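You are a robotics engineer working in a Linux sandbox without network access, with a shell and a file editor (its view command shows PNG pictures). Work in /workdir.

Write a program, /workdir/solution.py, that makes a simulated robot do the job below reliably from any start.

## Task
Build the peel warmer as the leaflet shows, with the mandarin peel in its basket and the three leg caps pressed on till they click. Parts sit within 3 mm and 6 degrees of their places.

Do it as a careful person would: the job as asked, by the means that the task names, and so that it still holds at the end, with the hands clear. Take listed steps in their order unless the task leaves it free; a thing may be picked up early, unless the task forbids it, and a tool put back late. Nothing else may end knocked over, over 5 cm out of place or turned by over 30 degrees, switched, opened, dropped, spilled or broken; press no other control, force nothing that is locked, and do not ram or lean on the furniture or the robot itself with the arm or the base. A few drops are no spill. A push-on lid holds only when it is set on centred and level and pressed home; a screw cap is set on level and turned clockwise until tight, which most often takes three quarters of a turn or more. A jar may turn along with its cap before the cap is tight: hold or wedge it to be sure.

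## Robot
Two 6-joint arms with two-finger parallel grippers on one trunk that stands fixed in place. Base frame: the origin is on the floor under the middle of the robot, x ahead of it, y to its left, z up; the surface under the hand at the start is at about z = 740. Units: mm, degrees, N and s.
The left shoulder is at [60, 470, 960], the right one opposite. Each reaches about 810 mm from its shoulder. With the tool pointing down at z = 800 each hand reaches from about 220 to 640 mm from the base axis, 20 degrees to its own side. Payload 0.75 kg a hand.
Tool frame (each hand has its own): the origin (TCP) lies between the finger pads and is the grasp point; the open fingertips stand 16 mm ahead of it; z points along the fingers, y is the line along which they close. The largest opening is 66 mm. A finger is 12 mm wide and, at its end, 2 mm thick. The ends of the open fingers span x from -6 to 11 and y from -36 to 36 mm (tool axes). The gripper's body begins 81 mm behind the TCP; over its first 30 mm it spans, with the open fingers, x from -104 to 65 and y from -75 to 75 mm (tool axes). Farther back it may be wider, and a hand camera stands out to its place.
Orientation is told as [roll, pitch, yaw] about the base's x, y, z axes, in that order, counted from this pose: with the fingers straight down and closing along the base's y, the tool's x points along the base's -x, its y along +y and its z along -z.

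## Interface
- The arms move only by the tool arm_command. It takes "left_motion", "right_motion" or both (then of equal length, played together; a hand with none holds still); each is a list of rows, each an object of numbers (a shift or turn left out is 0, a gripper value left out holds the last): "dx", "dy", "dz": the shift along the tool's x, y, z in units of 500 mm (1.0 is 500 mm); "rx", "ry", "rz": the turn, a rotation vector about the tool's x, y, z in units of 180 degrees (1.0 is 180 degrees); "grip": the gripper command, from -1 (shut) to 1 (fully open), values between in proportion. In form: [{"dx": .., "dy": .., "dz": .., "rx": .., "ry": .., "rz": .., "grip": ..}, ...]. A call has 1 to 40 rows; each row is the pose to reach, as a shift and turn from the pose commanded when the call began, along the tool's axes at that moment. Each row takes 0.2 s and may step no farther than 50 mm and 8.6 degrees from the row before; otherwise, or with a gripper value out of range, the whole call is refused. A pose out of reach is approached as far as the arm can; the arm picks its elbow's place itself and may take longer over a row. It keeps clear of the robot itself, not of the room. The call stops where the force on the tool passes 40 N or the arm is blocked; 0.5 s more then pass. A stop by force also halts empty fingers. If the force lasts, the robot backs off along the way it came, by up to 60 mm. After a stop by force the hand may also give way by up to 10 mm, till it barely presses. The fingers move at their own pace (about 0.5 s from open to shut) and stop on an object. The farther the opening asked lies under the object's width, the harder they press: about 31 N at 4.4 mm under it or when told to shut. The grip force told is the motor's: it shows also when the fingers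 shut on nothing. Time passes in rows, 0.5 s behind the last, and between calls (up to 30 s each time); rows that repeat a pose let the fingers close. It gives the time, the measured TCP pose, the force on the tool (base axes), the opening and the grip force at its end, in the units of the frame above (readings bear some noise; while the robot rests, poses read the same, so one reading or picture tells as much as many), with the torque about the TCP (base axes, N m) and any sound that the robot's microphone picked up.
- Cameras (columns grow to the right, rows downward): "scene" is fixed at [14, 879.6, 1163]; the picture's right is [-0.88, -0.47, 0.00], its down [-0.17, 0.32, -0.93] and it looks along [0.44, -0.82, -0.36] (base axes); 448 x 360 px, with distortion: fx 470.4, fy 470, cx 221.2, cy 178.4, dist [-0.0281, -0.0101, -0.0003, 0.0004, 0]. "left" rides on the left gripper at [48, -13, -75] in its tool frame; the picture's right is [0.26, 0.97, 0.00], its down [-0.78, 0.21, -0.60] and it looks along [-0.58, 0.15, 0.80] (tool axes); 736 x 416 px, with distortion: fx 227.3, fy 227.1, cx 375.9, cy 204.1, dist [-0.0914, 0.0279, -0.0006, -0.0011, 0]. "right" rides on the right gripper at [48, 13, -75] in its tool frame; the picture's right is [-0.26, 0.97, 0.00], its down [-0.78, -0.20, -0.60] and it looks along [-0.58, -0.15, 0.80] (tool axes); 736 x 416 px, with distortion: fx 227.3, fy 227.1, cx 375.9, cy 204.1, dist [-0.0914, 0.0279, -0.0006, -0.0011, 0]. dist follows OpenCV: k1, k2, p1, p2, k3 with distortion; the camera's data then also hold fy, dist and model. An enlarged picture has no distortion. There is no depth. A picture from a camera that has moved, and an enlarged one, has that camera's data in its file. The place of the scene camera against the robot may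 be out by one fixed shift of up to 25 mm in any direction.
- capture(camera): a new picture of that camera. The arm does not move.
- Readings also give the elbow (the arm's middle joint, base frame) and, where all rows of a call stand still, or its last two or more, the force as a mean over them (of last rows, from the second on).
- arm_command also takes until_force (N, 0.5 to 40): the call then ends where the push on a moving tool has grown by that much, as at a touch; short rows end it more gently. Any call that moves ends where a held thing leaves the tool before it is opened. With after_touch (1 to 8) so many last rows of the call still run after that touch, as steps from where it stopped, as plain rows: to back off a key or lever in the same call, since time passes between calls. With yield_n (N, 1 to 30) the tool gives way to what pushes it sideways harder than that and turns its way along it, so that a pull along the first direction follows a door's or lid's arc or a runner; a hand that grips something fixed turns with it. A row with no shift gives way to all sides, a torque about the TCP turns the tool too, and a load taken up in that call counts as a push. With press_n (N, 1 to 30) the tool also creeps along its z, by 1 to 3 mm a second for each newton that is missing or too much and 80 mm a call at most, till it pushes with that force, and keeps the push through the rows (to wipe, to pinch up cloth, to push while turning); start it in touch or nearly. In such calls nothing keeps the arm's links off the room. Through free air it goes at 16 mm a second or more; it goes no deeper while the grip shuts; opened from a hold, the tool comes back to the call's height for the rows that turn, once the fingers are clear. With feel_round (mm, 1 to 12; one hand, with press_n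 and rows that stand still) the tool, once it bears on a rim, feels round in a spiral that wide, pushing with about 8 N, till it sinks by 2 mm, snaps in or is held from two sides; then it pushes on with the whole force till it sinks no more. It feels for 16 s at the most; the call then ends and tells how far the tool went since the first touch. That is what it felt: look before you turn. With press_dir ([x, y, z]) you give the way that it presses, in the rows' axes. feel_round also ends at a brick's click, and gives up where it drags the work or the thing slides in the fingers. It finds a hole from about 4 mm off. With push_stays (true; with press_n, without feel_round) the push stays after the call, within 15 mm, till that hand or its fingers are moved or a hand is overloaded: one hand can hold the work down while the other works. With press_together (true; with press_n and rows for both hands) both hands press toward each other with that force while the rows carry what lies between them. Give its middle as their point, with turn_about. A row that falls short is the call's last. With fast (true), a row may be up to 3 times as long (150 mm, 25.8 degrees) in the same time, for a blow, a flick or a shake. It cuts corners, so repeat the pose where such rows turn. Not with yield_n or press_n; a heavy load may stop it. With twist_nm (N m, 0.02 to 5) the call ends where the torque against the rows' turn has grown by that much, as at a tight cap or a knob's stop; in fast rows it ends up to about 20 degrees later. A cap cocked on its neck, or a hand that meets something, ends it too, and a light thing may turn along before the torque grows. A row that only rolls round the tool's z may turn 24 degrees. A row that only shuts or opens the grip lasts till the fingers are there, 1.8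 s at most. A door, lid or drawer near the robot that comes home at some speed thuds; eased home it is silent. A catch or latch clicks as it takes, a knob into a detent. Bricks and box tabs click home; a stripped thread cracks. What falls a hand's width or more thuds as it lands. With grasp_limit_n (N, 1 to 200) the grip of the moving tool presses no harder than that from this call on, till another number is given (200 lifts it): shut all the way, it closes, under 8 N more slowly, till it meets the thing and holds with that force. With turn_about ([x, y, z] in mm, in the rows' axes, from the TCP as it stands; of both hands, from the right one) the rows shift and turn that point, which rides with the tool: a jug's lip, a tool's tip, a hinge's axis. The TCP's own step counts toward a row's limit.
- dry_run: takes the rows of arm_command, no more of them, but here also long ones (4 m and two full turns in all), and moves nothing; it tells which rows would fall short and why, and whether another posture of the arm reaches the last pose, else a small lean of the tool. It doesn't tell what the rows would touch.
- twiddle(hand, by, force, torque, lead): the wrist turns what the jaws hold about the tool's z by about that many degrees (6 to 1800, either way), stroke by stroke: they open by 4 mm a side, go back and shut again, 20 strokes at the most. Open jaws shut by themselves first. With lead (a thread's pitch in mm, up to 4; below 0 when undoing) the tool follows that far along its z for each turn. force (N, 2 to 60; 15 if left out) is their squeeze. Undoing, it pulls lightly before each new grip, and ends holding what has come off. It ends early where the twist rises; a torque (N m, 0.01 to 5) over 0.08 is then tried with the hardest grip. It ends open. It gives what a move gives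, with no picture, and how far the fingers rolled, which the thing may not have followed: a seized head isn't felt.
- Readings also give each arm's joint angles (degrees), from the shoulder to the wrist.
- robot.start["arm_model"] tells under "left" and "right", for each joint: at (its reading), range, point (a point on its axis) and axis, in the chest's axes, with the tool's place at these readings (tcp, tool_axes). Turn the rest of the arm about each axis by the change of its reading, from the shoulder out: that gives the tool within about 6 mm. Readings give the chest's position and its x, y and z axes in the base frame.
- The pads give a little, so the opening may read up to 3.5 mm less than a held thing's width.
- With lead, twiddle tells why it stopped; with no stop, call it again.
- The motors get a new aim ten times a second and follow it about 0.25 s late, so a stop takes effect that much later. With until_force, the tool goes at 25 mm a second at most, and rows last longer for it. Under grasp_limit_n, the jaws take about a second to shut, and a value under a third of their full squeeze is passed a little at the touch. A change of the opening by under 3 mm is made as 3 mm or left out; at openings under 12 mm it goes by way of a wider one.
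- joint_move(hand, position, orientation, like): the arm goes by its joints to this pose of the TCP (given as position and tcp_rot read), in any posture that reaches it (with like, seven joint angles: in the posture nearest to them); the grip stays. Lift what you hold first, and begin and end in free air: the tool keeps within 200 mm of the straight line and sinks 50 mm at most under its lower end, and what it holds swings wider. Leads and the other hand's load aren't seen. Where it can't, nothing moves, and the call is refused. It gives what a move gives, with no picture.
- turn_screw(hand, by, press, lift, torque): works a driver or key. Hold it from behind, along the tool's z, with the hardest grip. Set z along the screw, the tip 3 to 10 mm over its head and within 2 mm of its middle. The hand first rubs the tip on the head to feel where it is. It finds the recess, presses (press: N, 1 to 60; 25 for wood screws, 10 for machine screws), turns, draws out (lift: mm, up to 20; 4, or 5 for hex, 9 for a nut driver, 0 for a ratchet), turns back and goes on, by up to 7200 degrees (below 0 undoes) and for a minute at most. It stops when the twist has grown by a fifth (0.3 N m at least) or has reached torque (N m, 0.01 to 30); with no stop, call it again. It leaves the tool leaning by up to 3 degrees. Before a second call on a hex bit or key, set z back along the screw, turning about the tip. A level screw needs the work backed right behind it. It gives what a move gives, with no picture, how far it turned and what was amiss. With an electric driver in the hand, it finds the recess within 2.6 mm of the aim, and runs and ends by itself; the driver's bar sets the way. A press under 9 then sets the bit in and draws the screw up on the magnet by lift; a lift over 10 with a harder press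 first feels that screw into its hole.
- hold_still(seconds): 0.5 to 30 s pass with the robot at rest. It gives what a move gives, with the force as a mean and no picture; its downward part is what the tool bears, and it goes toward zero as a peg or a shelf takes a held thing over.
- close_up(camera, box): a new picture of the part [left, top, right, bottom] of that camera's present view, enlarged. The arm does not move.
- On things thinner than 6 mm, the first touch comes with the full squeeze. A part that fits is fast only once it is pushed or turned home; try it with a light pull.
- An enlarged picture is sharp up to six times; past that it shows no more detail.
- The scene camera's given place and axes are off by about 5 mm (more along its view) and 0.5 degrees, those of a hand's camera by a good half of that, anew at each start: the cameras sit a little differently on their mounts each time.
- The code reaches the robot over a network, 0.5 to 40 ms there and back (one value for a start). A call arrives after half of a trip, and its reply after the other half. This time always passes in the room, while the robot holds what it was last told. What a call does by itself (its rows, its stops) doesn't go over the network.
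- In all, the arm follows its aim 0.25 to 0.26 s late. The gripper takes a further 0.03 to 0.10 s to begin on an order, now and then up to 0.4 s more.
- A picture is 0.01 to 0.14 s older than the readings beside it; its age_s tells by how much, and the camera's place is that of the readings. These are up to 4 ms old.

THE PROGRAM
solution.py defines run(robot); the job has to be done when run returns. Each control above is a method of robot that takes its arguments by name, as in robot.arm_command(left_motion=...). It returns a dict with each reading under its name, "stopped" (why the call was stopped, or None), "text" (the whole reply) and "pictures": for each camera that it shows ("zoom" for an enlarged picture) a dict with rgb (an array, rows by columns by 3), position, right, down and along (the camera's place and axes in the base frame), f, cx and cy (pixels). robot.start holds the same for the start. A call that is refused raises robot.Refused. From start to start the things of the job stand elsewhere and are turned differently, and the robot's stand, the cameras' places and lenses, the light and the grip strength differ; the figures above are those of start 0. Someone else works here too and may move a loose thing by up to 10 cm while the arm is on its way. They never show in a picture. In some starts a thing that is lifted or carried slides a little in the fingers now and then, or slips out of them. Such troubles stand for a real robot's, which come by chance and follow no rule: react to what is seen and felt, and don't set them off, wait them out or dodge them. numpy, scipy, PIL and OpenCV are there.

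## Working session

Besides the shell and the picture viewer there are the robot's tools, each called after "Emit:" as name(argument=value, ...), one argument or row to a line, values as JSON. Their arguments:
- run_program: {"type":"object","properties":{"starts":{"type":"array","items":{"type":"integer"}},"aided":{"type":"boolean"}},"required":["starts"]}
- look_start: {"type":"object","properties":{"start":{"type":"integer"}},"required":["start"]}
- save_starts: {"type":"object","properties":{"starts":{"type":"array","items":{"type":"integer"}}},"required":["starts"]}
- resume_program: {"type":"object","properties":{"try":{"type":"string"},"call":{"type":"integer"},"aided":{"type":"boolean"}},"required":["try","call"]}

Start 0 reads:
time: 0.0
left_position: [362.5, 207.4, 1041.8]
left_tcp_rot: [0.6, 0.6, -0.2]
left_ft_force: [0.9, -0.5, -0.5]
left_torque: [-0.01, 0.0, 0.01]
left_gripper_width: 66.0
left_gripper_force: 0.0
left_joint angles: [41.0, 8.6, 0.0, 82.6, 0.0, 89.7, 40.8]
left_elbow: [138.1, 402.1, 1248.1]
right_position: [345.8, -68.8, 1008.0]
right_tcp_rot: [-0.8, 0.5, 0.2]
right_ft_force: [-0.1, -0.2, 0.6]
right_torque: [0.01, -0.01, 0.0]
right_gripper_width: 66.0
right_gripper_force: 0.1
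right_joint angles: [54.6, 28.7, 0.0, 58.8, 0.0, 93.6, 54.3]
right_elbow: [174.1, -310.1, 1195.0]
chest position: [-0.0, -0.0, 960.1]
chest axes: [[1.0, 0.0, 0.0], [0.0, 1.0, 0.0], [0.0, 0.0, 1.0]]
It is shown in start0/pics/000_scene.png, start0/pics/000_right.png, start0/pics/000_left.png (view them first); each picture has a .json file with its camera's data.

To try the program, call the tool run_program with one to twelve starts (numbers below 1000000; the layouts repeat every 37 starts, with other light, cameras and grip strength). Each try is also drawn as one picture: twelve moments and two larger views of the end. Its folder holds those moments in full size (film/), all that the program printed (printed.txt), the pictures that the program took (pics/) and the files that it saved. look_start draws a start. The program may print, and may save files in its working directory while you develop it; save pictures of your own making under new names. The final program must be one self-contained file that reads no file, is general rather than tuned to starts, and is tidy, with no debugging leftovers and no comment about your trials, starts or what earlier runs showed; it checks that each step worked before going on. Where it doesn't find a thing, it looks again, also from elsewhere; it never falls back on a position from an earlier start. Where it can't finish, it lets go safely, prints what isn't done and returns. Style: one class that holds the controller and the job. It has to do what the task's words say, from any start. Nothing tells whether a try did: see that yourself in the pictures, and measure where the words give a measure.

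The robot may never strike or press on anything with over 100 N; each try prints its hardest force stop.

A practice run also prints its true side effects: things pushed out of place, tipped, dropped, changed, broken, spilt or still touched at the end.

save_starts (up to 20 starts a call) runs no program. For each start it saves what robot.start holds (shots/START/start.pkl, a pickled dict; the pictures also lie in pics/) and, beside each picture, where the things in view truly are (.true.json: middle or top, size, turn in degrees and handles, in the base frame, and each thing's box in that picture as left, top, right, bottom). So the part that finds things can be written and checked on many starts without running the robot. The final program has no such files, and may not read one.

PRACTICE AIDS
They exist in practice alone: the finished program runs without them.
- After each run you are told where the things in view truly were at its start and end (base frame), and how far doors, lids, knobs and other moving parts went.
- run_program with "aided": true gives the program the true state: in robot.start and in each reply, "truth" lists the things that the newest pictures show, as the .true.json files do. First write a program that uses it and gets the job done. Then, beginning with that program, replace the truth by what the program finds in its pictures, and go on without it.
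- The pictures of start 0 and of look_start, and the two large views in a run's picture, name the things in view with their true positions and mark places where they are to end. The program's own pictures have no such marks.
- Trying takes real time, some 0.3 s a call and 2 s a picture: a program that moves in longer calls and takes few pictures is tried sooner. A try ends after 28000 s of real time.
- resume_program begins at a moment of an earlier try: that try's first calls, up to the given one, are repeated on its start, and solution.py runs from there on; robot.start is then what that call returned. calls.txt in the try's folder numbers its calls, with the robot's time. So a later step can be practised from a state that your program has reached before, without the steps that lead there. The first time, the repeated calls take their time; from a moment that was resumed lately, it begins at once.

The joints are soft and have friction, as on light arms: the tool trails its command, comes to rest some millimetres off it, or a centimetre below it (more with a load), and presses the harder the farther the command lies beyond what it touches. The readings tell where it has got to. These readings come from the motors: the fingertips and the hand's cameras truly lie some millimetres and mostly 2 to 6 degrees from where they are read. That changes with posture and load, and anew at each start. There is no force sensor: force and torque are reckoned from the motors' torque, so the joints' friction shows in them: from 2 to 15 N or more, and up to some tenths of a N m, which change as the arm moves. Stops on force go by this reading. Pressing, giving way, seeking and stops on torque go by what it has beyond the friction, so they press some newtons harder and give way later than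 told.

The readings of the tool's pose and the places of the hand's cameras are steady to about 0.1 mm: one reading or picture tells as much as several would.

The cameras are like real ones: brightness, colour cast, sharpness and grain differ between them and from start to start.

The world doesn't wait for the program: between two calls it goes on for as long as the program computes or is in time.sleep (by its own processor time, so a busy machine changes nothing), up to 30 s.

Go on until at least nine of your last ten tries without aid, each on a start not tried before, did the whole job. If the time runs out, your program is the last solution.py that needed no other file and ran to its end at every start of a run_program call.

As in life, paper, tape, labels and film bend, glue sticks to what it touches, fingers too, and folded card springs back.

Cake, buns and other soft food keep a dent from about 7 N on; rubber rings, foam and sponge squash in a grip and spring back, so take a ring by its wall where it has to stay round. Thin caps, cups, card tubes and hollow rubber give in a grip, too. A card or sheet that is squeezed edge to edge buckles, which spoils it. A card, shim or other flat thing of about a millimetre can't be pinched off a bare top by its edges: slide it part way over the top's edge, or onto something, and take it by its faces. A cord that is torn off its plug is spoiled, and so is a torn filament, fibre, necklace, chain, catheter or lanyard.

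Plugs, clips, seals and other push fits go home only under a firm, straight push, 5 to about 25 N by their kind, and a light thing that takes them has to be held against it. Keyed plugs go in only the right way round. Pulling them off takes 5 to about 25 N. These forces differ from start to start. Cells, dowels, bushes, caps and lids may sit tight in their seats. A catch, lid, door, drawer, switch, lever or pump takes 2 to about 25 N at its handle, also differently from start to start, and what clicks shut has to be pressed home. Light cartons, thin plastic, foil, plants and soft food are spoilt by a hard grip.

```bash
cd /workdir; ls -laR . | head -100; nproc; free -g; python3 -c "import numpy, scipy, cv2, PIL; print(numpy.__version__, scipy.__version__, cv2.__version__, PIL.__version__)"
```

```text
.:
total 16
drwxr-xr-x  4 agent agent 4096 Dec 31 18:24 .
drwxr-xr-x 22 root  root  4096 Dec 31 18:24 ..
drwxr-xr-x  2 agent agent 4096 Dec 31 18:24 pics
drwxr-xr-x  3 agent agent 4096 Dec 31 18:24 start0

./pics:
total 8
drwxr-xr-x 2 agent agent 4096 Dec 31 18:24 .
drwxr-xr-x 4 agent agent 4096 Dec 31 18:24 ..

./start0:
total 12
drwxr-xr-x 3 agent agent 4096 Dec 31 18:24 .
drwxr-xr-x 4 agent agent 4096 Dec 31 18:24 ..
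drwxr-xr-x 2 agent agent 4096 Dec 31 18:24 pics

./start0/pics:
total 1048
drwxr-xr-x 2 agent agent   4096 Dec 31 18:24 .
drwxr-xr-x 3 agent agent   4096 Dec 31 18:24 ..
-rw-r--r-- 1 agent agent    274 Jan  1  1970 000_left.json
-rw-r--r-- 1 agent agent 399856 Jan  1  1970 000_left.png
-rw-r--r-- 1 agent agent    278 Jan  1  1970 000_right.json
-rw-r--r-- 1 agent agent 414908 Jan  1  1970 000_right.png
-rw-r--r-- 1 agent agent    276 Jan  1  1970 000_scene.json
-rw-r--r-- 1 agent agent 231103 Jan  1  1970 000_scene.png
2
               total        used        free      shared  buff/cache   available
Mem:               3           0           3           0           0           3
Swap:              0           0           0
2.3.5 1.16.1 4.12.0 12.3.0
```

View /workdir/start0/pics/000_scene.png

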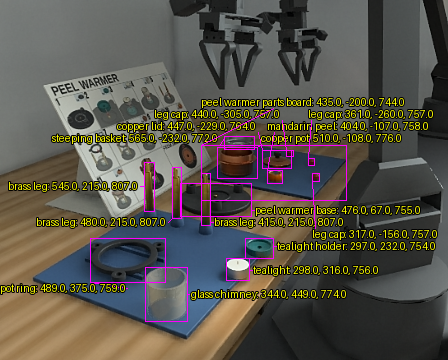

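View /workdir/start0/pics/000_right.png

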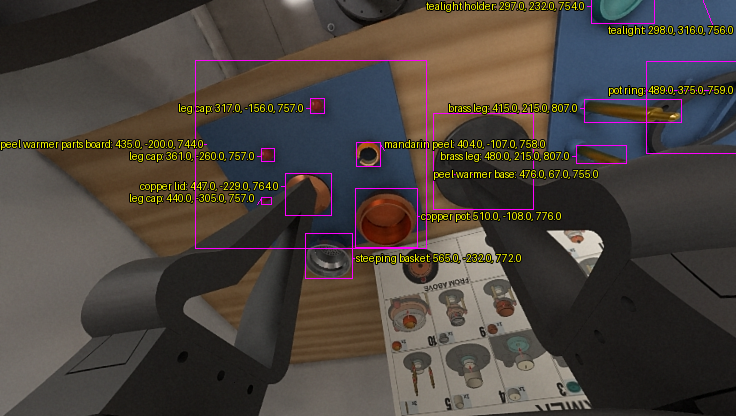

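View /workdir/start0/pics/000_left.png

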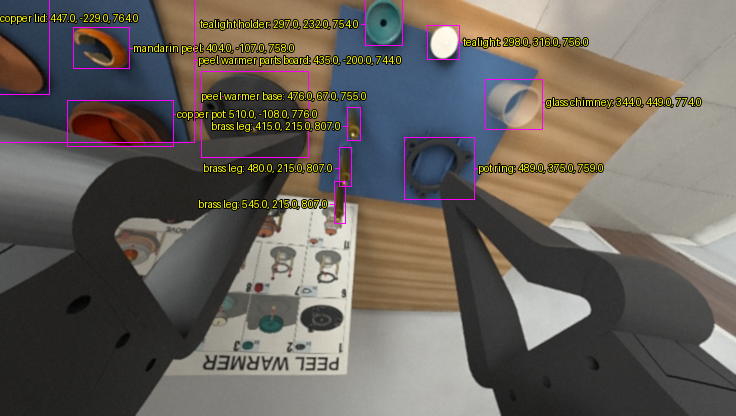

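```bash
cd /workdir; cat start0/pics/*.json
```

```text
{"position": [316.3, 193.3, 1116.1], "right": [-0.252, 0.9676, 0.013], "down": [0.7829, 0.1959, 0.5906], "along": [0.5689, 0.1591, -0.8069], "f": 227.3, "cx": 375.9, "cy": 204.1, "fy": 227.1, "dist": [-0.0914, 0.0279, -0.0006, -0.0011, 0], "model": "radial", "age_s": 0.035}{"position": [297.9, -54.6, 1083.0], "right": [0.2523, 0.9675, -0.0163], "down": [0.7816, -0.1938, 0.5929], "along": [0.5704, -0.1624, -0.8051], "f": 227.3, "cx": 375.9, "cy": 204.1, "fy": 227.1, "dist": [-0.0914, 0.0279, -0.0006, -0.0011, 0], "model": "radial", "age_s": 0.031}{"position": [14.0, 879.6, 1163.0], "right": [-0.8825, -0.4704, 0.0], "down": [-0.1692, 0.3174, -0.9331], "along": [0.4389, -0.8234, -0.3597], "f": 470.4, "cx": 221.2, "cy": 178.4, "fy": 470.0, "dist": [-0.0281, -0.0101, -0.0003, 0.0004, 0], "model": "radial", "age_s": 0.051}
```

Emit:
save_starts(
  starts=[0,1,2,3,4,5,6,7,8,9,10,11,12,13,14,15,16,17,18,19],
)

```text
shots/0: start.pkl, pics/000_scene.true.json, pics/000_right.true.json, pics/000_left.true.json
shots/1: start.pkl, pics/000_scene.true.json, pics/000_right.true.json, pics/000_left.true.json
shots/2: start.pkl, pics/000_scene.true.json, pics/000_right.true.json, pics/000_left.true.json
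shots/3: start.pkl, pics/000_scene.true.json, pics/000_right.true.json, pics/000_left.true.json
shots/4: start.pkl, pics/000_scene.true.json, pics/000_right.true.json, pics/000_left.true.json
shots/5: start.pkl, pics/000_scene.true.json, pics/000_right.true.json, pics/000_left.true.json
shots/6: start.pkl, pics/000_scene.true.json, pics/000_right.true.json, pics/000_left.true.json
shots/7: start.pkl, pics/000_scene.true.json, pics/000_right.true.json, pics/000_left.true.json
shots/8: start.pkl, pics/000_scene.true.json, pics/000_right.true.json, pics/000_left.true.json
shots/9: start.pkl, pics/000_scene.true.json, pics/000_right.true.json, pics/000_left.true.json
shots/10: start.pkl, pics/000_scene.true.json, pics/000_right.true.json, pics/000_left.true.json
shots/11: start.pkl, pics/000_scene.true.json, pics/000_right.true.json, pics/000_left.true.json
shots/12: start.pkl, pics/000_scene.true.json, pics/000_right.true.json, pics/000_left.true.json
shots/13: start.pkl, pics/000_scene.true.json, pics/000_right.true.json, pics/000_left.true.json
shots/14: start.pkl, pics/000_scene.true.json, pics/000_right.true.json, pics/000_left.true.json
shots/15: start.pkl, pics/000_scene.true.json, pics/000_right.true.json, pics/000_left.true.json
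shots/16: start.pkl, pics/000_scene.true.json, pics/000_right.true.json, pics/000_left.true.json
shots/17: start.pkl, pics/000_scene.true.json, pics/000_right.true.json, pics/000_left.true.json
shots/18: start.pkl, pics/000_scene.true.json, pics/000_right.true.json, pics/000_left.true.json
shots/19: start.pkl, pics/000_scene.true.json, pics/000_right.true.json, pics/000_left.true.json
```

```bash
cd /workdir; ls -R shots/0; cat shots/0/pics/000_scene.true.json; echo; python3 -c "
import pickle
d=pickle.load(open('shots/0/start.pkl','rb'))
for k,v in d.items():
    if k=='pictures':
        for c,p in v.items():
            print(c,{a:(b.shape if a=='rgb' else b) for a,b in p.items()})
    else: print(k,':',v)
"
```

```text
shots/0:
pics
start.pkl

shots/0/pics:
000_left.json
000_left.png
000_left.true.json
000_right.json
000_right.png
000_right.true.json
000_scene.json
000_scene.png
000_scene.true.json
{"time_s": 0.0, "things": [{"name": "peel warmer base", "centre": [476.0, 67.0, 755.0], "size": [160.0, 160.0, 30.0], "yaw": -89.0, "tilt": 0, "foot_top_z": [740.0, 770.0], "box": [180, 183, 251, 216]}, {"name": "tealight holder", "centre": [297.0, 232.0, 754.0], "size": [48.0, 47.0, 12.0], "yaw": 115.0, "tilt": 0, "foot_top_z": [748.0, 760.0], "box": [245, 238, 273, 258]}, {"name": "tealight", "centre": [298.0, 316.0, 756.0], "size": [38.0, 38.0, 16.0], "yaw": 105.0, "tilt": 0, "foot_top_z": [748.0, 764.0], "box": [226, 258, 249, 280]}, {"name": "glass chimney", "centre": [344.0, 449.0, 774.0], "size": [58.0, 58.0, 52.0], "yaw": 126.0, "tilt": 0, "foot_top_z": [748.0, 800.0], "box": [145, 267, 187, 321]}, {"name": "brass leg", "centre": [415.0, 215.0, 807.0], "size": [15.0, 15.0, 119.0], "yaw": -90.0, "tilt": 0, "foot_top_z": [748.0, 867.0], "box": [201, 173, 210, 225]},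 {"name": "brass leg", "centre": [480.0, 215.0, 807.0], "size": [15.0, 15.0, 119.0], "yaw": -90.0, "tilt": 0, "foot_top_z": [748.0, 867.0], "box": [172, 167, 181, 218]}, {"name": "brass leg", "centre": [545.0, 215.0, 807.0], "size": [15.0, 15.0, 119.0], "yaw": -90.0, "tilt": 0, "foot_top_z": [748.0, 867.0], "box": [144, 162, 154, 211]}, {"name": "pot ring", "centre": [489.0, 375.0, 759.0], "size": [129.0, 126.0, 8.0], "yaw": -90.0, "tilt": 0, "foot_top_z": [755.0, 763.0], "box": [90, 238, 165, 282]}, {"name": "copper pot", "centre": [510.0, -108.0, 776.0], "size": [100.0, 98.0, 56.0], "yaw": -90.0, "tilt": 0, "foot_top_z": [748.0, 804.0], "box": [217, 147, 257, 178]}, {"name": "steeping basket", "centre": [565.0, -232.0, 772.0], "size": [86.0, 86.0, 49.0], "yaw": 107.0, "tilt": 0, "foot_top_z": [748.0, 797.0], "box": [224, 136, 254, 149]}, {"name": "mandarin peel", "centre": [404.0, -107.0, 758.0], "size": [36.0, 36.0, 20.0], "yaw": 103.0, "tilt": 0, "foot_top_z": [748.0, 768.0], "box": [267, 170, 282, 183]}, {"name": "copper lid", "centre": [447.0, -229.0, 764.0], "size": [79.0, 79.0, 33.0], "yaw": -87.0, "tilt": 0, "foot_top_z": [748.0, 781.0], "box": [262, 150, 291, 168]}, {"name": "leg cap", "centre": [361.0, -260.0, 757.0], "size": [18.0, 18.0, 18.0], "yaw": 146.0, "tilt": 0, "foot_top_z": [748.0, 766.0], "box": [308, 158, 314, 165]}, {"name": "leg cap", "centre": [440.0, -305.0, 757.0], "size": [18.0, 18.0, 18.0], "yaw": 78.0, "tilt": 0, "foot_top_z": [748.0, 766.0], "box": [286, 150, 293, 156]}, {"name": "leg cap", "centre": [317.0, -156.0, 757.0], "size": [18.0, 18.0, 18.0], "yaw": -54.0, "tilt": 0, "foot_top_z": [748.0, 766.0], "box": [312, 173, 319, 181]}, {"name": "peel warmer parts board", "centre": [435.0, -200.0, 744.0], "size": [310.0, 290.0, 8.0], "yaw":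 -90.0, "tilt": 0, "foot_top_z": [740.0, 748.0], "box": [201, 145, 346, 200]}]}
stopped : None
text : time: 0.0
left_position: [362.5, 207.4, 1041.8]
left_tcp_rot: [0.6, 0.6, -0.2]
left_ft_force: [0.9, -0.5, -0.5]
left_torque: [-0.01, 0.0, 0.01]
left_gripper_width: 66.0
left_gripper_force: 0.0
left_joint angles: [41.0, 8.6, 0.0, 82.6, 0.0, 89.7, 40.8]
left_elbow: [138.1, 402.1, 1248.1]
right_position: [345.8, -68.8, 1008.0]
right_tcp_rot: [-0.8, 0.5, 0.2]
right_ft_force: [-0.1, -0.2, 0.6]
right_torque: [0.01, -0.01, 0.0]
right_gripper_width: 66.0
right_gripper_force: 0.1
right_joint angles: [54.6, 28.7, 0.0, 58.8, 0.0, 93.6, 54.3]
right_elbow: [174.1, -310.1, 1195.0]
chest position: [-0.0, -0.0, 960.1]
chest axes: [[1.0, 0.0, 0.0], [0.0, 1.0, 0.0], [0.0, 0.0, 1.0]]
time : 0.0
left_position : [362.5, 207.4, 1041.8]
left_tcp_rot : [0.6, 0.6, -0.2]
left_ft_force : [0.9, -0.5, -0.5]
left_torque : [-0.01, 0.0, 0.01]
left_gripper_width : 66.0
left_gripper_force : 0.0
left_joint angles : [41.0, 8.6, 0.0, 82.6, 0.0, 89.7, 40.8]
left_elbow : [138.1, 402.1, 1248.1]
right_position : [345.8, -68.8, 1008.0]
right_tcp_rot : [-0.8, 0.5, 0.2]
right_ft_force : [-0.1, -0.2, 0.6]
right_torque : [0.01, -0.01, 0.0]
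right_gripper_width : 66.0
right_gripper_force : 0.1
right_joint angles : [54.6, 28.7, 0.0, 58.8, 0.0, 93.6, 54.3]
right_elbow : [174.1, -310.1, 1195.0]
chest position : [-0.0, -0.0, 960.1]
chest axes : [[1.0, 0.0, 0.0], [0.0, 1.0, 0.0], [0.0, 0.0, 1.0]]
scene {'position': array([  14. ,  879.6, 1163. ]), 'right': array([-0.8825, -0.4704,  0.    ]), 'down': array([-0.1692,  0.3174, -0.9331]), 'along': array([ 0.4389, -0.8234, -0.3597]), 'f': 470.4, 'cx': 221.2, 'cy': 178.4, 'fy': 470.0, 'dist': array([-0.0281, -0.0101, -0.0003,  0.0004,  0.    ]), 'model': 'radial', 'age_s': 0.051, 'rgb': (360, 448, 3)}
right {'position': array([ 297.9,  -54.6, 1083. ]), 'right': array([ 0.2523,  0.9675, -0.0163]), 'down': array([ 0.7816, -0.1938,  0.5929]), 'along': array([ 0.5704, -0.1624, -0.8051]), 'f': 227.3, 'cx': 375.9, 'cy': 204.1, 'fy': 227.1, 'dist': array([-0.0914,  0.0279, -0.0006, -0.0011,  0.    ]), 'model': 'radial', 'age_s': 0.031, 'rgb': (416, 736, 3)}
left {'position': array([ 316.3,  193.3, 1116.1]), 'right': array([-0.252 ,  0.9676,  0.013 ]), 'down': array([0.7829, 0.1959, 0.5906]), 'along': array([ 0.5689,  0.1591, -0.8069]), 'f': 227.3, 'cx': 375.9, 'cy': 204.1, 'fy': 227.1, 'dist': array([-0.0914,  0.0279, -0.0006, -0.0011,  0.    ]), 'model': 'radial', 'age_s': 0.035, 'rgb': (416, 736, 3)}
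arm_model : {'left': {'at': [41.0, 8.59, 0.0, 82.59, 0.0, 89.72, 40.75], 'range': [[-175.0, 175.0], [-104.0, 70.0], [0.0, 0.0], [2.0, 178.0], [-175.0, 175.0], [-105.0, 126.0], [-175.0, 175.0]], 'point': [[60.0, 470.0, -48.0], [60.0, 470.0, 0.0], [60.0, 470.0, 0.0], [138.3, 402.0, 287.7], [289.2, 270.8, 283.6], [364.6, 205.2, 281.5], [363.4, 206.3, 176.8]], 'axis': [[0.0, 0.0, -1.0], [0.656, 0.7547, 0.0], [0.0, 0.0, 0.0], [0.656, 0.7547, 0.0], [-0.7546, 0.6559, 0.0207], [0.656, 0.7547, -0.0001], [0.012, -0.0104, 0.9999]], 'slides': [False, False, False, False, False, False, False], 'tcp': [362.3, 207.3, 81.8], 'tool_axes': [[-0.9999, 0.0034, 0.0112], [0.0035, 0.9999, 0.0103], [-0.0112, 0.0104, -0.9999]]}, 'right': {'at': [54.57, 28.71, 0.0, 58.75, -0.03, 93.57, 54.27], 'range': [[-175.0, 175.0], [-104.0, 70.0], [0.0, 0.0], [2.0, 178.0], [-175.0, 175.0], [-105.0, 126.0], [-175.0, 175.0]], 'point': [[60.0, -470.0, -48.0], [60.0, -470.0, 0.0], [60.0, -470.0, 0.0], [173.8, -310.0, 234.5], [289.7, -147.2, 243.4], [347.6, -65.8, 247.8], [346.5, -67.4, 143.1]], 'axis': [[0.0, 0.0, 1.0], [-0.8148, 0.5798, 0.0], [0.0, 0.0, 0.0], [-0.8148, 0.5798, 0.0], [0.5792, 0.814, 0.0444], [-0.8148, 0.5798, -0.0005], [-0.0099, -0.0148, -0.9998]], 'slides': [False, False, False, False, False, False, False], 'tcp': [345.7, -68.8, 48.1], 'tool_axes': [[-0.9999, -0.0042, 0.0092], [-0.0044, 0.9999, -0.0148], [-0.0091, -0.0148, -0.9998]]}}
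```

Emit:
save_starts(
  starts=[20,21,22,23,24,25,26,27,28,29,30,31,32,33,34,35,36],
)

```text
shots/20: start.pkl, pics/000_scene.true.json, pics/000_right.true.json, pics/000_left.true.json
shots/21: start.pkl, pics/000_scene.true.json, pics/000_right.true.json, pics/000_left.true.json
shots/22: start.pkl, pics/000_scene.true.json, pics/000_right.true.json, pics/000_left.true.json
shots/23: start.pkl, pics/000_scene.true.json, pics/000_right.true.json, pics/000_left.true.json
shots/24: start.pkl, pics/000_scene.true.json, pics/000_right.true.json, pics/000_left.true.json
shots/25: start.pkl, pics/000_scene.true.json, pics/000_right.true.json, pics/000_left.true.json
shots/26: start.pkl, pics/000_scene.true.json, pics/000_right.true.json, pics/000_left.true.json
shots/27: start.pkl, pics/000_scene.true.json, pics/000_right.true.json, pics/000_left.true.json
shots/28: start.pkl, pics/000_scene.true.json, pics/000_right.true.json, pics/000_left.true.json
shots/29: start.pkl, pics/000_scene.true.json, pics/000_right.true.json, pics/000_left.true.json
shots/30: start.pkl, pics/000_scene.true.json, pics/000_right.true.json, pics/000_left.true.json
shots/31: start.pkl, pics/000_scene.true.json, pics/000_right.true.json, pics/000_left.true.json
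shots/32: start.pkl, pics/000_scene.true.json, pics/000_right.true.json, pics/000_left.true.json
shots/33: start.pkl, pics/000_scene.true.json, pics/000_right.true.json, pics/000_left.true.json
shots/34: start.pkl, pics/000_scene.true.json, pics/000_right.true.json, pics/000_left.true.json
shots/35: start.pkl, pics/000_scene.true.json, pics/000_right.true.json, pics/000_left.true.json
shots/36: start.pkl, pics/000_scene.true.json, pics/000_right.true.json, pics/000_left.true.json
```

```bash
cd /workdir; mkdir -p tools scratch; cat > tools/summ.py <<'E'
import json,pickle,collections
import numpy as np
for s in range(37):
    T={}
    seen=set()
    for c in ['scene','left','right']:
        for t in json.load(open(f'shots/{s}/pics/000_{c}.true.json'))['things']:
            k=(t['name'],tuple(t['centre']))
            if k in seen: continue
            seen.add(k); T.setdefault(t['name'],[]).append(t)
    d=pickle.load(open(f'shots/{s}/start.pkl','rb'))
    print('start',s,'L',d['left_position'],'R',d['right_position'],'scene',d['pictures']['scene']['position'], d['chest position'])
    print('   ','; '.join(f"{n.split()[-1]} "+' '.join(f"({t['centre'][0]:.0f},{t['centre'][1]:.0f},{t['centre'][2]:.0f}|{t['yaw']:.0f})" for t in v) for n,v in sorted(T.items())))
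E
python3 tools/summ.py
```

```text
start 0 L [362.5, 207.4, 1041.8] R [345.8, -68.8, 1008.0] scene [  14.   879.6 1163. ] [-0.0, -0.0, 960.1]
    leg (415,215,807|-90) (480,215,807|-90) (545,215,807|-90); lid (447,-229,764|-87); pot (510,-108,776|-90); chimney (344,449,774|126); cap (361,-260,757|146) (440,-305,757|78) (317,-156,757|-54); peel (404,-107,758|103); base (476,67,755|-89); board (435,-200,744|-90); ring (489,375,759|-90); basket (565,-232,772|107); tealight (298,316,756|105); holder (297,232,754|115)
start 1 L [332.2, 117.2, 992.5] R [331.9, -118.3, 992.4] scene [  67.8  910.4 1052.3] [-0.1, -0.1, 960.2]
    leg (465,226,807|-88) (530,228,807|-88) (595,230,807|-88); lid (457,-180,764|-90); pot (560,-108,776|-90); chimney (389,342,774|27); cap (428,-332,757|-65) (458,-266,757|-91) (554,-200,757|-166); peel (340,-348,755|-71); base (500,65,755|-92); board (485,-200,744|-90); ring (535,388,759|-88); basket (558,-311,772|-70); tealight (346,474,756|111); holder (402,246,754|-130)
start 2 L [332.7, 118.0, 990.4] R [260.8, -124.0, 1077.2] scene [  41.5  704.1 1273.5] [-0.1, 0.0, 960.0]
    leg (437,158,807|-92) (502,156,807|-92) (567,154,807|-92); lid (457,-280,764|-90); pot (560,-208,776|-90); chimney (405,354,774|98); cap (421,-501,749|8) (445,-208,757|53) (506,-446,757|-44); peel (366,-152,758|151); base (535,-35,755|-90); board (461,272,753|-92); ring (517,315,759|-92); basket (651,-383,769|170); tealight (521,213,756|1); holder (346,156,754|-168)
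start 3 L [325.3, 137.2, 996.0] R [311.9, -166.1, 1039.6] scene [  93.9  852.7 1165.4] [-0.0, 0.1, 959.8]
    leg (465,215,807|-90) (530,215,807|-90) (595,215,807|-90); lid (452,-194,764|-92); pot (557,-125,776|-92); chimney (380,214,774|-16); cap (442,-312,757|-95) (425,-103,757|-122) (343,-240,757|-34); peel (529,-215,758|-152); base (454,60,755|-86); board (480,-215,744|-92); ring (539,375,759|-90); basket (570,-305,772|-102); tealight (433,289,756|-81); holder (330,307,752|-4)
start 4 L [330.8, 122.5, 1049.3] R [370.7, -190.9, 1014.0] scene [-243.9  996.3 1339.4] [-0.2, 0.2, 960.1]
    leg (465,177,807|-87) (530,181,807|-87) (595,184,807|-87); lid (367,-126,764|-78); pot (578,-224,776|88); chimney (410,258,774|87); cap (446,-88,749|-90) (433,-334,757|-52) (362,-204,757|68); peel (383,-394,758|147); base (535,15,755|-90); board (476,-270,744|-93); ring (531,341,759|-87); basket (557,-366,772|77); tealight (394,410,756|-6); holder (332,160,752|123)
start 5 L [339.1, 243.6, 1048.9] R [339.4, -92.4, 991.9] scene [  78.8  888.6 1274.6] [0.0, -0.0, 959.8]
    leg (415,215,807|-90) (480,215,807|-90) (545,215,807|-90); lid (358,-218,764|15); pot (510,-108,776|-90); chimney (304,475,773|-18); cap (393,-16,749|-12) (341,-102,757|-23) (410,-79,757|78); peel (382,-348,758|12); base (485,65,755|-90); board (435,-200,744|-90); ring (489,375,759|-90); basket (562,-270,772|109); tealight (365,291,756|44); holder (341,165,752|89)
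start 6 L [321.9, 145.7, 1019.8] R [325.0, -137.2, 1045.0] scene [-1038.5  2240.   1793.2] [0.2, -0.0, 960.0]
    leg (415,165,807|-90) (480,165,807|-90) (545,165,807|-90); lid (398,-123,764|166); pot (510,-158,776|-90); chimney (304,255,774|80); cap (427,-342,757|-60) (367,-317,757|-171) (438,-256,757|69); peel (308,-102,758|55); base (436,24,755|92); board (435,280,753|-90); ring (489,325,759|-90); basket (599,-292,769|153); tealight (286,154,755|-88); holder (357,160,754|-63)
start 7 L [329.5, 125.9, 1033.7] R [318.0, -153.7, 1064.6] scene [-212.6 1054.2 1427.8] [-0.0, -0.0, 959.9]
    leg (415,215,807|-90) (480,215,807|-90) (545,215,807|-90); lid (413,-168,764|-91); pot (517,-97,776|-91); chimney (280,418,772|-29); cap (329,-387,749|-177) (389,-334,757|29) (276,-66,749|-106); peel (368,-255,758|8); base (448,71,755|3); board (441,-188,744|-91); ring (489,375,759|-90); basket (518,-305,772|-65); tealight (303,282,756|-57); holder (355,208,754|-123)
start 8 L [336.4, 106.3, 1042.7] R [439.8, -260.0, 996.0] scene [  88.3  777.  1282.4] [-0.0, -0.0, 959.9]
    leg (367,113,807|-88) (432,116,807|-88) (497,118,807|-88); lid (292,-268,764|-99); pot (460,-208,776|-90); chimney (307,366,774|20); cap (432,-353,757|-24) (273,-465,751|-118) (334,-382,757|-29); peel (279,-405,758|28); base (410,-40,755|-95); board (385,-300,744|-90); ring (436,276,759|-88); basket (541,-332,771|119); tealight (286,183,756|90); holder (283,110,754|-88)
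start 9 L [323.9, 140.2, 1008.4] R [316.3, -156.2, 1036.6] scene [ -24.4  780.5 1260.9] [0.0, -0.1, 960.0]
    leg (415,165,807|-90) (480,165,807|-90) (545,165,807|-90); lid (373,-164,764|98); pot (510,-158,776|-90); chimney (303,359,774|-30); cap (361,-371,757|171) (492,-344,757|-22) (455,-284,757|15); peel (282,-190,755|44); base (476,11,755|-83); board (435,280,753|-90); ring (489,325,759|-90); basket (570,-323,772|13); tealight (293,241,756|93); holder (309,120,753|37)
start 10 L [359.0, 213.6, 1034.2] R [281.7, -61.4, 1037.2] scene [  17.   864.8 1202. ] [0.0, -0.0, 959.8]
    leg (401,214,807|-89) (466,215,807|-89) (531,216,807|-89); lid (296,-261,764|-8); pot (508,-109,776|-89); chimney (308,437,774|-149); cap (297,-111,757|0) (365,-182,757|-132) (372,-253,757|157); peel (397,-327,758|-9); base (499,71,755|-90); board (419,329,753|-89); ring (472,375,759|-89); basket (592,-221,770|-76); tealight (381,486,756|91); holder (351,179,754|90)
start 11 L [268.1, 109.5, 1072.8] R [264.7, -115.6, 1082.8] scene [ 177.1  863.5 1192.6] [0.0, -0.1, 959.9]
    leg (412,170,807|-87) (477,174,807|-87) (542,177,807|-87); lid (414,-228,764|-89); pot (516,-155,776|-89); chimney (355,402,774|38); cap (388,-123,757|168) (450,-309,757|155) (344,-99,757|83); peel (373,-337,758|-157); base (497,17,755|-97); board (442,-248,744|-89); ring (478,334,759|-87); basket (579,-273,772|176); tealight (334,295,756|26); holder (317,141,754|91)
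start 12 L [370.1, 255.7, 992.1] R [276.2, -82.9, 1068.6] scene [ -33.2  785.7 1281. ] [-0.0, -0.0, 959.9]
    leg (415,215,807|-90) (480,215,807|-90) (545,215,807|-90); lid (408,-181,764|-91); pot (513,-111,776|-91); chimney (325,324,774|113); cap (409,-104,757|-13) (363,-243,757|-163) (310,-275,757|-28); base (482,60,755|-92); board (435,330,753|-90) (435,-201,744|-91); ring (489,375,759|-90); basket (562,-244,772|-177); tealight (284,457,754|172); holder (339,169,752|43)
start 13 L [342.2, 83.7, 1001.6] R [316.1, -155.7, 1067.3] scene [ 162.6  193.9 1781.1] [0.1, -0.1, 960.0]
    leg (452,130,807|-94) (517,125,807|-94) (581,121,807|-94); lid (345,-172,764|101); pot (578,-219,776|8); chimney (394,372,774|67); cap (353,-429,757|10) (530,-307,757|-39) (384,-244,757|138); peel (431,-163,758|-77); base (511,-29,755|-88); board (479,243,753|-94); ring (536,285,759|-94); basket (556,-394,772|5); tealight (497,392,756|87); holder (381,273,754|27)
start 14 L [329.8, 125.9, 1053.2] R [319.6, -149.6, 1017.5] scene [ 139.4  826.5 1242.5] [0.0, -0.1, 960.0]
    leg (465,165,807|-90) (530,165,807|-90) (595,165,807|-90); lid (439,-195,764|83); pot (562,-157,776|-92); chimney (414,428,774|-115); cap (370,-217,757|168) (415,-381,757|128) (399,-323,757|37); peel (439,-116,758|-19); base (509,15,755|-87); board (484,-247,744|-92); ring (539,325,759|-90); basket (601,-274,772|95); tealight (335,236,755|48); holder (329,139,751|29)
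start 15 L [269.1, 105.3, 1069.0] R [364.2, -203.6, 1026.5] scene [  88.9  881.4 1125. ] [0.2, 0.0, 960.2]
    leg (415,165,807|-90) (480,165,807|-90) (545,165,807|-90); lid (397,-264,764|-95); pot (506,-202,776|-95); chimney (356,318,774|104); cap (310,-240,757|-152) (435,-147,757|-38) (316,-301,757|51); peel (391,-364,758|73); base (485,13,755|-94); board (423,-287,744|-95); ring (489,325,759|-90); basket (522,-380,772|-123); tealight (284,421,754|-147); holder (313,142,754|26)
start 16 L [316.0, 157.8, 1045.9] R [311.1, -167.6, 1068.9] scene [  28.8  811.9 1226.2] [0.1, 0.1, 960.0]
    leg (412,168,807|-90) (477,168,807|-90) (542,168,807|-90); lid (380,-414,763|-45); pot (520,-149,776|91); chimney (287,391,774|51); cap (472,-249,757|-13) (390,-264,757|-67) (370,-138,757|-166); peel (316,-223,758|-132); base (471,11,755|-91); board (431,283,753|-90); ring (486,328,759|-90); basket (571,-309,772|55); tealight (374,424,756|-24); holder (316,179,754|-56)
start 17 L [336.4, 106.9, 1047.9] R [327.6, -130.2, 1027.3] scene [ -32.6  774.5 1200.1] [0.1, 0.1, 960.0]
    leg (467,137,807|-88) (532,140,807|-88) (597,142,807|-88); lid (356,-207,764|-63); pot (561,-209,776|-91); chimney (353,367,774|69); cap (485,-205,757|133) (321,-369,749|-83) (485,-394,757|153); peel (479,-296,758|-1); base (535,-35,755|-90); board (485,-300,744|-91); ring (536,300,759|-88); basket (576,-400,772|-146); tealight (423,212,756|-69); holder (331,197,752|-4)
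start 18 L [360.6, 210.3, 1027.3] R [332.8, -115.7, 977.3] scene [ -32.   785.5 1269.6] [0.1, -0.1, 960.0]
    leg (414,234,807|-90) (479,234,807|-90) (544,234,807|-90); lid (403,-206,764|-93); pot (509,-139,776|-93); chimney (367,456,774|-81); cap (320,-249,757|99) (435,-363,757|169) (376,-99,757|-73); peel (285,-342,758|-94); base (461,61,755|-95); board (430,-228,744|-93); ring (488,394,759|-90); basket (528,-289,772|84); tealight (412,276,756|-83); holder (308,347,754|-117)
start 19 L [284.1, 49.3, 1042.0] R [425.7, -306.6, 1023.3] scene [-1065.   2037.4  2016.8] [0.0, 0.0, 960.0]
    leg (413,61,807|-91) (478,59,807|-91) (543,58,807|-91); lid (407,-330,764|-90); pot (510,-258,776|-90); chimney (363,320,774|-95); cap (454,-403,757|-120) (302,-338,757|-118) (319,-502,757|145); peel (482,-497,758|109); base (485,-85,755|-90); board (435,-350,744|-90); ring (491,219,759|-91); basket (591,-460,771|-12); tealight (367,140,756|166); holder (357,215,754|-123)
start 20 L [329.8, 125.4, 994.9] R [318.4, -152.4, 1065.7] scene [ 137.4  875.8 1085. ] [-0.0, 0.1, 959.9]
    leg (465,165,807|-90) (530,165,807|-90) (595,165,807|-90); lid (460,-232,764|-90); pot (563,-159,776|-90); chimney (327,246,772|167); cap (358,-281,757|-115) (375,-104,757|-124) (484,-159,757|57); peel (473,-317,758|-135); base (547,23,755|-93); board (485,280,753|-90); ring (539,325,759|-90); basket (604,-376,772|-64); tealight (531,220,756|40); holder (380,165,754|-90)
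start 21 L [307.3, 174.5, 1076.4] R [327.4, -130.9, 1001.6] scene [ 140.5  851.6 1058.2] [-0.1, -0.1, 959.8]
    leg (465,165,807|-90) (530,165,807|-90) (595,165,807|-90); lid (358,-373,764|158); pot (560,-158,776|-90); chimney (359,379,774|-12); cap (377,-207,757|75) (534,-382,757|20) (471,-311,757|-132); peel (447,-122,758|131); base (545,19,755|3); board (485,-250,744|-90); ring (539,325,759|-90); basket (647,-290,770|36); tealight (380,245,756|-90); holder (397,149,754|5)
start 22 L [376.5, 179.6, 973.7] R [363.2, -205.0, 1013.9] scene [-268.  1041.5 1351.9] [0.1, -0.1, 959.9]
    leg (423,166,807|-90) (488,166,807|-90) (553,166,807|-90); lid (407,-230,764|-90); pot (510,-158,776|-90); chimney (343,336,774|-90); cap (436,-357,757|83) (354,-99,757|41) (291,-250,757|-123); peel (359,-402,758|21); base (476,3,755|-90); board (443,281,753|-90); ring (498,326,759|-90); basket (616,-326,764|-37); tealight (294,180,755|-55); holder (327,430,754|-78)
start 23 L [348.4, 691.6, 1062.0] R [311.3, -166.8, 1044.9] scene [  37.5 1036.2 1137.2] [-0.2, -0.0, 959.9]
    leg (515,115,807|-90) (580,115,807|-90) (645,115,807|-90); lid (383,-256,763|-8); pot (610,-208,776|-90); chimney (404,323,774|-117); cap (510,-368,757|117) (410,-128,749|4) (467,-454,757|-99); peel (528,-186,758|-88); base (588,-37,755|-97); board (535,-300,744|-90); ring (589,275,759|-90); basket (611,-315,772|0); tealight (396,208,756|-20); holder (452,110,754|-72)
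start 24 L [314.1, 161.7, 1082.5] R [324.5, -138.1, 1057.2] scene [-236.8 1112.4 1377.1] [-0.0, -0.0, 959.9]
    leg (415,215,807|-90) (480,215,807|-90) (545,215,807|-90); lid (410,-184,764|-89); pot (512,-111,776|-89); chimney (306,438,774|-82); cap (348,-323,757|-64) (423,-73,757|52) (335,-62,757|135); peel (321,-130,758|-48); base (471,60,755|-96); board (438,-204,744|-89); ring (489,375,759|-90); basket (533,-317,772|28); tealight (356,303,756|-15); holder (304,177,754|-143)
start 25 L [269.6, 104.5, 1072.7] R [267.6, -107.6, 1062.4] scene [ 146.9  895.7 1090.3] [0.0, 0.1, 959.9]
    leg (415,165,807|-90) (480,165,807|-90) (545,165,807|-90); lid (294,-304,764|-128); pot (524,-146,776|99); chimney (331,427,774|-71); cap (413,-166,757|-93) (395,-355,757|-171) (448,-376,757|-112); peel (387,-412,756|-35); base (412,25,755|95); board (435,-250,744|-90); ring (489,325,759|-90); basket (555,-303,772|8); tealight (372,313,756|-104); holder (281,164,752|31)
start 26 L [329.2, 127.1, 1009.4] R [326.8, -132.5, 1001.4] scene [  42.1  866.  1233.7] [0.0, -0.0, 960.0]
    leg (465,215,807|-90) (530,215,807|-90) (595,215,807|-90); lid (351,-338,764|146); pot (577,-159,776|-93); chimney (329,296,772|139); cap (450,-260,757|-24) (440,-327,757|180) (455,-144,757|56); peel (497,-365,758|55); base (466,64,755|96); board (481,-217,744|-93); ring (539,375,759|-90); basket (617,-339,772|11); tealight (434,285,756|-88); holder (330,429,752|-170)
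start 27 L [264.0, 117.7, 1079.7] R [356.6, -215.9, 1018.1] scene [  48.9  749.2 1241. ] [0.0, 0.2, 960.1]
    leg (455,162,807|-88) (520,165,807|-88) (585,167,807|-88); lid (420,-319,764|-100); pot (562,-146,776|-18); chimney (378,366,774|-7); cap (544,-403,757|100) (391,-104,757|-45) (457,-179,757|72); peel (331,-311,755|101); base (535,15,755|-90); board (485,-250,744|-90); ring (522,325,759|-88); basket (584,-312,772|-13); tealight (390,253,756|-30); holder (374,115,753|-103)
start 28 L [382.9, 164.6, 986.7] R [259.5, -127.2, 1074.7] scene [ 129.2  826.2 1131.6] [0.2, 0.2, 959.9]
    leg (465,115,807|-90) (530,115,807|-90) (595,115,807|-90); lid (507,-420,764|146); pot (562,-227,776|-91); chimney (385,285,774|-90); cap (369,-224,757|52) (538,-316,757|31) (443,-268,757|98); peel (368,-375,758|54); base (508,-24,755|-90); board (485,230,753|-90); ring (539,275,759|-90); basket (675,-396,764|-23); tealight (347,360,756|-153); holder (378,153,754|-148)
start 29 L [282.0, 58.8, 1060.0] R [359.3, -212.6, 1042.7] scene [-270.4  497.7 1182. ] [-0.1, 0.0, 959.9]
    leg (465,78,807|-91) (530,77,807|-91) (595,75,807|-91); lid (396,-395,764|65); pot (576,-271,776|-81); chimney (360,279,774|-68); cap (419,-226,757|170) (378,-176,749|-7) (512,-557,749|-3); peel (397,-488,758|-123); base (528,-87,755|-84); board (485,-350,744|-90); ring (542,236,759|-91); basket (591,-485,772|-142); tealight (544,127,756|15); holder (375,185,754|-176)
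start 30 L [321.8, 146.0, 1057.8] R [336.1, -104.1, 974.5] scene [ -21.2  294.7 2097.6] [0.1, -0.1, 960.2]
    leg (407,232,807|-91) (472,230,807|-91) (537,229,807|-91); lid (412,-166,764|-91); pot (522,-88,776|-4); chimney (370,414,774|-26); cap (251,-200,749|106) (375,-102,757|-167) (310,-335,757|107); peel (400,-270,758|-3); base (466,72,755|0); board (440,-187,744|-91); ring (485,390,759|-91); basket (547,-297,772|-104); tealight (368,290,756|-27); holder (284,239,754|142)
start 31 L [308.6, 173.4, 1062.4] R [274.0, -90.5, 1061.9] scene [-114.8  774.  1275.1] [0.3, 0.0, 959.8]
    leg (399,182,807|-95) (464,176,807|-95) (529,171,807|-95); lid (407,-230,764|-90); pot (510,-158,776|-90); chimney (304,324,774|-173); cap (294,-111,757|20) (343,-285,757|-98) (329,-144,757|1); peel (456,-383,758|9); base (492,12,755|-88); board (429,295,753|-95); ring (486,335,759|-95); basket (562,-321,772|-156); tealight (393,441,756|56); holder (296,209,754|-12)
start 32 L [385.4, 254.5, 1008.4] R [341.4, -85.1, 1013.7] scene [  81.3  889.4 1113.9] [0.0, -0.1, 960.3]
    leg (420,207,807|-90) (485,207,807|-90) (550,208,807|-90); lid (439,-318,764|100); pot (517,-118,776|-91); chimney (280,411,772|145); cap (405,-138,757|118) (366,-358,757|18) (308,-254,757|-45); peel (307,-151,758|154); base (427,60,755|-178); board (439,322,753|-90); ring (493,367,759|-90); basket (584,-262,772|165); tealight (286,253,754|-179); holder (427,257,754|98)
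start 33 L [322.4, 144.2, 1009.0] R [405.6, -203.7, 981.2] scene [-257.   975.1 1427.5] [0.2, -0.0, 960.0]
    leg (412,128,807|-91) (477,127,807|-91) (542,126,807|-91); lid (294,-468,763|-110); pot (538,-208,776|88); chimney (300,369,774|-23); cap (420,-171,757|-1) (319,-147,757|-99) (379,-305,757|-167); peel (321,-288,758|153); base (478,-34,755|-98); board (435,-300,744|-90); ring (488,287,759|-91); basket (553,-412,772|-104); tealight (360,140,756|-2); holder (384,370,754|169)
start 34 L [325.3, 136.2, 994.2] R [374.8, -182.9, 1015.2] scene [ 169.8  869.3 1188.7] [-0.1, -0.0, 959.9]
    leg (470,181,807|-88) (535,184,807|-88) (600,186,807|-88); lid (443,-307,764|-42); pot (565,-192,776|-90); chimney (387,393,774|-171); cap (353,-310,757|-167) (442,-204,757|-127) (478,-402,757|40); peel (336,-372,755|-1); base (552,-28,755|-92); board (490,-284,744|-90); ring (538,344,759|-88); basket (602,-399,772|72); tealight (548,233,756|68); holder (367,212,754|35)
start 35 L [323.8, 141.5, 1041.5] R [329.4, -127.3, 1034.6] scene [ 148.2  877.7 1196.3] [0.0, -0.1, 960.0]
    leg (461,224,807|-88) (526,226,807|-88) (591,228,807|-88); lid (488,-234,764|125); pot (560,-108,776|-90); chimney (405,312,774|-142); cap (429,-322,757|-91) (409,-263,757|-31) (449,-114,757|-175); peel (494,-332,758|-129); base (525,65,755|-3); board (485,-200,744|-90); ring (531,387,759|-88); basket (649,-258,769|173); tealight (394,465,756|-158); holder (376,222,754|-88)
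start 36 L [326.4, 134.6, 1046.2] R [372.5, -186.5, 988.7] scene [  62.   743.6 1261.6] [0.1, 0.0, 960.1]
    leg (419,161,807|-89) (484,163,807|-89) (549,164,807|-89); lid (412,-264,764|87); pot (510,-158,776|-90); chimney (343,262,774|120); cap (330,-394,757|117) (347,-339,757|169) (293,-124,757|90); peel (430,-106,758|0); base (484,16,755|-89); board (435,-250,744|-90); ring (490,323,759|-89); basket (598,-289,769|-129); tealight (434,205,756|-1); holder (308,146,754|-131)
```

```bash
cd /workdir; cat > solution.py <<'E'
import numpy as np
def run(robot):
    r=robot.close_up(camera="scene", box=[40,60,190,210]); print(r['text'])
    robot.close_up(camera="scene", box=[45,70,120,145])
    robot.close_up(camera="scene", box=[105,60,180,135])
    robot.close_up(camera="scene", box=[55,125,130,200])
    robot.close_up(camera="scene", box=[115,115,190,190])
    robot.close_up(camera="scene", box=[170,165,260,235])
    robot.close_up(camera="scene", box=[80,220,195,325])
    robot.close_up(camera="scene", box=[210,125,325,195])
    robot.close_up(camera="scene", box=[215,225,285,290])
    robot.close_up(camera="scene", box=[130,150,220,235])
    robot.close_up(camera="right", box=[370,225,600,416])
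    robot.close_up(camera="left", box=[150,190,370,380])
E
```

```text
(no output)
```

Emit:
run_program(
  starts=[0],
  aided=true,
)

```text
start 0: the program ran to its end; ended at 1 s after 12 calls; force stops 0; side effects: none; picture: runs/003_start0/film.png
truly, at the start (base frame, mm): peel warmer base middle [476.0, 67.0, 755.0], turned -89.0 degrees; tealight holder middle [297.0, 232.0, 754.0], turned 115.0 degrees; tealight middle [298.0, 316.0, 756.0], turned 105.0 degrees; glass chimney middle [344.0, 449.0, 774.0], turned 126.0 degrees; brass leg middle [415.0, 215.0, 807.0], turned -90.0 degrees; brass leg middle [480.0, 215.0, 807.0], turned -90.0 degrees; brass leg middle [545.0, 215.0, 807.0], turned -90.0 degrees; pot ring middle [489.0, 375.0, 759.0], turned -90.0 degrees; copper pot middle [510.0, -108.0, 776.0], turned -90.0 degrees; steeping basket middle [565.0, -232.0, 772.0], turned 107.0 degrees; mandarin peel middle [404.0, -107.0, 758.0], turned 103.0 degrees; copper lid middle [447.0, -229.0, 764.0], turned -87.0 degrees; leg cap middle [361.0, -260.0, 757.0], turned 146.0 degrees; leg cap middle [440.0, -305.0, 757.0], turned 78.0 degrees; leg cap middle [317.0, -156.0, 757.0], turned -54.0 degrees; peel warmer parts board middle [435.0, -200.0, 744.0], turned -90.0 degrees
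truly, at the end (base frame, mm): peel warmer base middle [476.0, 67.0, 755.0], turned -89.0 degrees; tealight holder middle [297.0, 232.0, 754.0], turned 115.0 degrees; tealight middle [298.0, 316.0, 756.0], turned 105.0 degrees; glass chimney middle [344.0, 449.0, 774.0], turned 126.0 degrees; brass leg middle [415.0, 215.0, 807.0], turned -90.0 degrees; brass leg middle [480.0, 215.0, 807.0], turned -90.0 degrees; brass leg middle [545.0, 215.0, 807.0], turned -90.0 degrees; pot ring middle [489.0, 375.0, 759.0], turned -90.0 degrees; copper pot middle [510.0, -108.0, 776.0], turned -90.0 degrees; steeping basket middle [565.0, -232.0, 772.0], turned 107.0 degrees; mandarin peel middle [404.0, -107.0, 758.0], turned 103.0 degrees; copper lid middle [447.0, -229.0, 764.0], turned -87.0 degrees; leg cap middle [361.0, -260.0, 757.0], turned 146.0 degrees; leg cap middle [440.0, -305.0, 757.0], turned 78.0 degrees; leg cap middle [317.0, -156.0, 757.0], turned -54.0 degrees; peel warmer parts board middle [435.0, -200.0, 744.0], turned -90.0 degrees
2.37 times; it has an f, cx and cy of its own
```

```bash
cd /workdir; ls -R runs/003_start0; cat runs/003_start0/calls.txt; cat runs/003_start0/printed.txt; python3 -c "
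from PIL import Image; import glob
for f in sorted(glob.glob('runs/003_start0/pics/*.png')): print(f, Image.open(f).size)"
```

```text
runs/003_start0:
calls.txt
film
film.png
pics
printed.txt
solution.py

runs/003_start0/film:
00_0s.png
01_0s.png
02_0s.png
03_0s.png
04_0s.png
05_0s.png
06_1s.png
07_1s.png
08_1s.png
09_1s.png
10_1s.png
11_1s.png

runs/003_start0/pics:
000_left.json
000_left.png
000_right.json
000_right.png
000_scene.json
000_scene.png
001_zoom.json
001_zoom.png
002_zoom.json
002_zoom.png
003_zoom.json
003_zoom.png
004_zoom.json
004_zoom.png
005_zoom.json
005_zoom.png
006_zoom.json
006_zoom.png
007_zoom.json
007_zoom.png
008_zoom.json
008_zoom.png
009_zoom.json
009_zoom.png
010_zoom.json
010_zoom.png
011_zoom.json
011_zoom.png
012_zoom.json
012_zoom.png
1 0.0 s close_up
2 0.1 s close_up
3 0.1 s close_up
4 0.2 s close_up
5 0.2 s close_up
6 0.2 s close_up
7 0.3 s close_up
8 0.3 s close_up
9 0.4 s close_up
10 0.4 s close_up
11 0.5 s close_up
12 0.5 s close_up
2.37 times; it has an f, cx and cy of its own
runs/003_start0/pics/000_left.png (736, 416)
runs/003_start0/pics/000_right.png (736, 416)
runs/003_start0/pics/000_scene.png (448, 360)
runs/003_start0/pics/001_zoom.png (448, 358)
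runs/003_start0/pics/002_zoom.png (448, 358)
runs/003_start0/pics/003_zoom.png (448, 358)
runs/003_start0/pics/004_zoom.png (448, 358)
runs/003_start0/pics/005_zoom.png (448, 358)
runs/003_start0/pics/006_zoom.png (448, 358)
runs/003_start0/pics/007_zoom.png (448, 358)
runs/003_start0/pics/008_zoom.png (448, 358)
runs/003_start0/pics/009_zoom.png (448, 358)
runs/003_start0/pics/010_zoom.png (448, 358)
runs/003_start0/pics/011_zoom.png (736, 416)
runs/003_start0/pics/012_zoom.png (736, 416)
```

View /workdir/runs/003_start0/film.png

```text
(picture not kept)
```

```bash
cd /workdir; cat > tools/mont.py <<'E'
import sys
from PIL import Image, ImageDraw
def mont(files,out,cols=2,scale=1.0,label=True,rot=0):
    ims=[Image.open(f).convert('RGB') if isinstance(f,str) else Image.fromarray(f) for f in files]
    if rot: ims=[i.rotate(rot,expand=True) for i in ims]
    ims=[i.resize((int(i.width*scale),int(i.height*scale)),Image.LANCZOS) for i in ims]
    w=max(i.width for i in ims);h=max(i.height for i in ims)
    rows=(len(ims)+cols-1)//cols
    M=Image.new('RGB',(w*cols,h*rows))
    for k,i in enumerate(ims):
        M.paste(i,((k%cols)*w,(k//cols)*h))
        if label and isinstance(files[k],str): ImageDraw.Draw(M).text(((k%cols)*w+3,(k//cols)*h+3),files[k].split('/')[-1],fill=(255,255,0))
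    M.save(out)
if __name__=='__main__':
    out,cols,scale=sys.argv[1],int(sys.argv[2]),float(sys.argv[3])
    mont(sys.argv[4:],out,cols,scale)
E
P=runs/003_start0/pics; python3 tools/mont.py scratch/a.png 2 1.6 $P/00{2,3,4,5}_zoom.png; python3 tools/mont.py scratch/b.png 3 1.2 $P/00{6,7,8,9}_zoom.png $P/010_zoom.png $P/001_zoom.png
```

```text
(no output)
```

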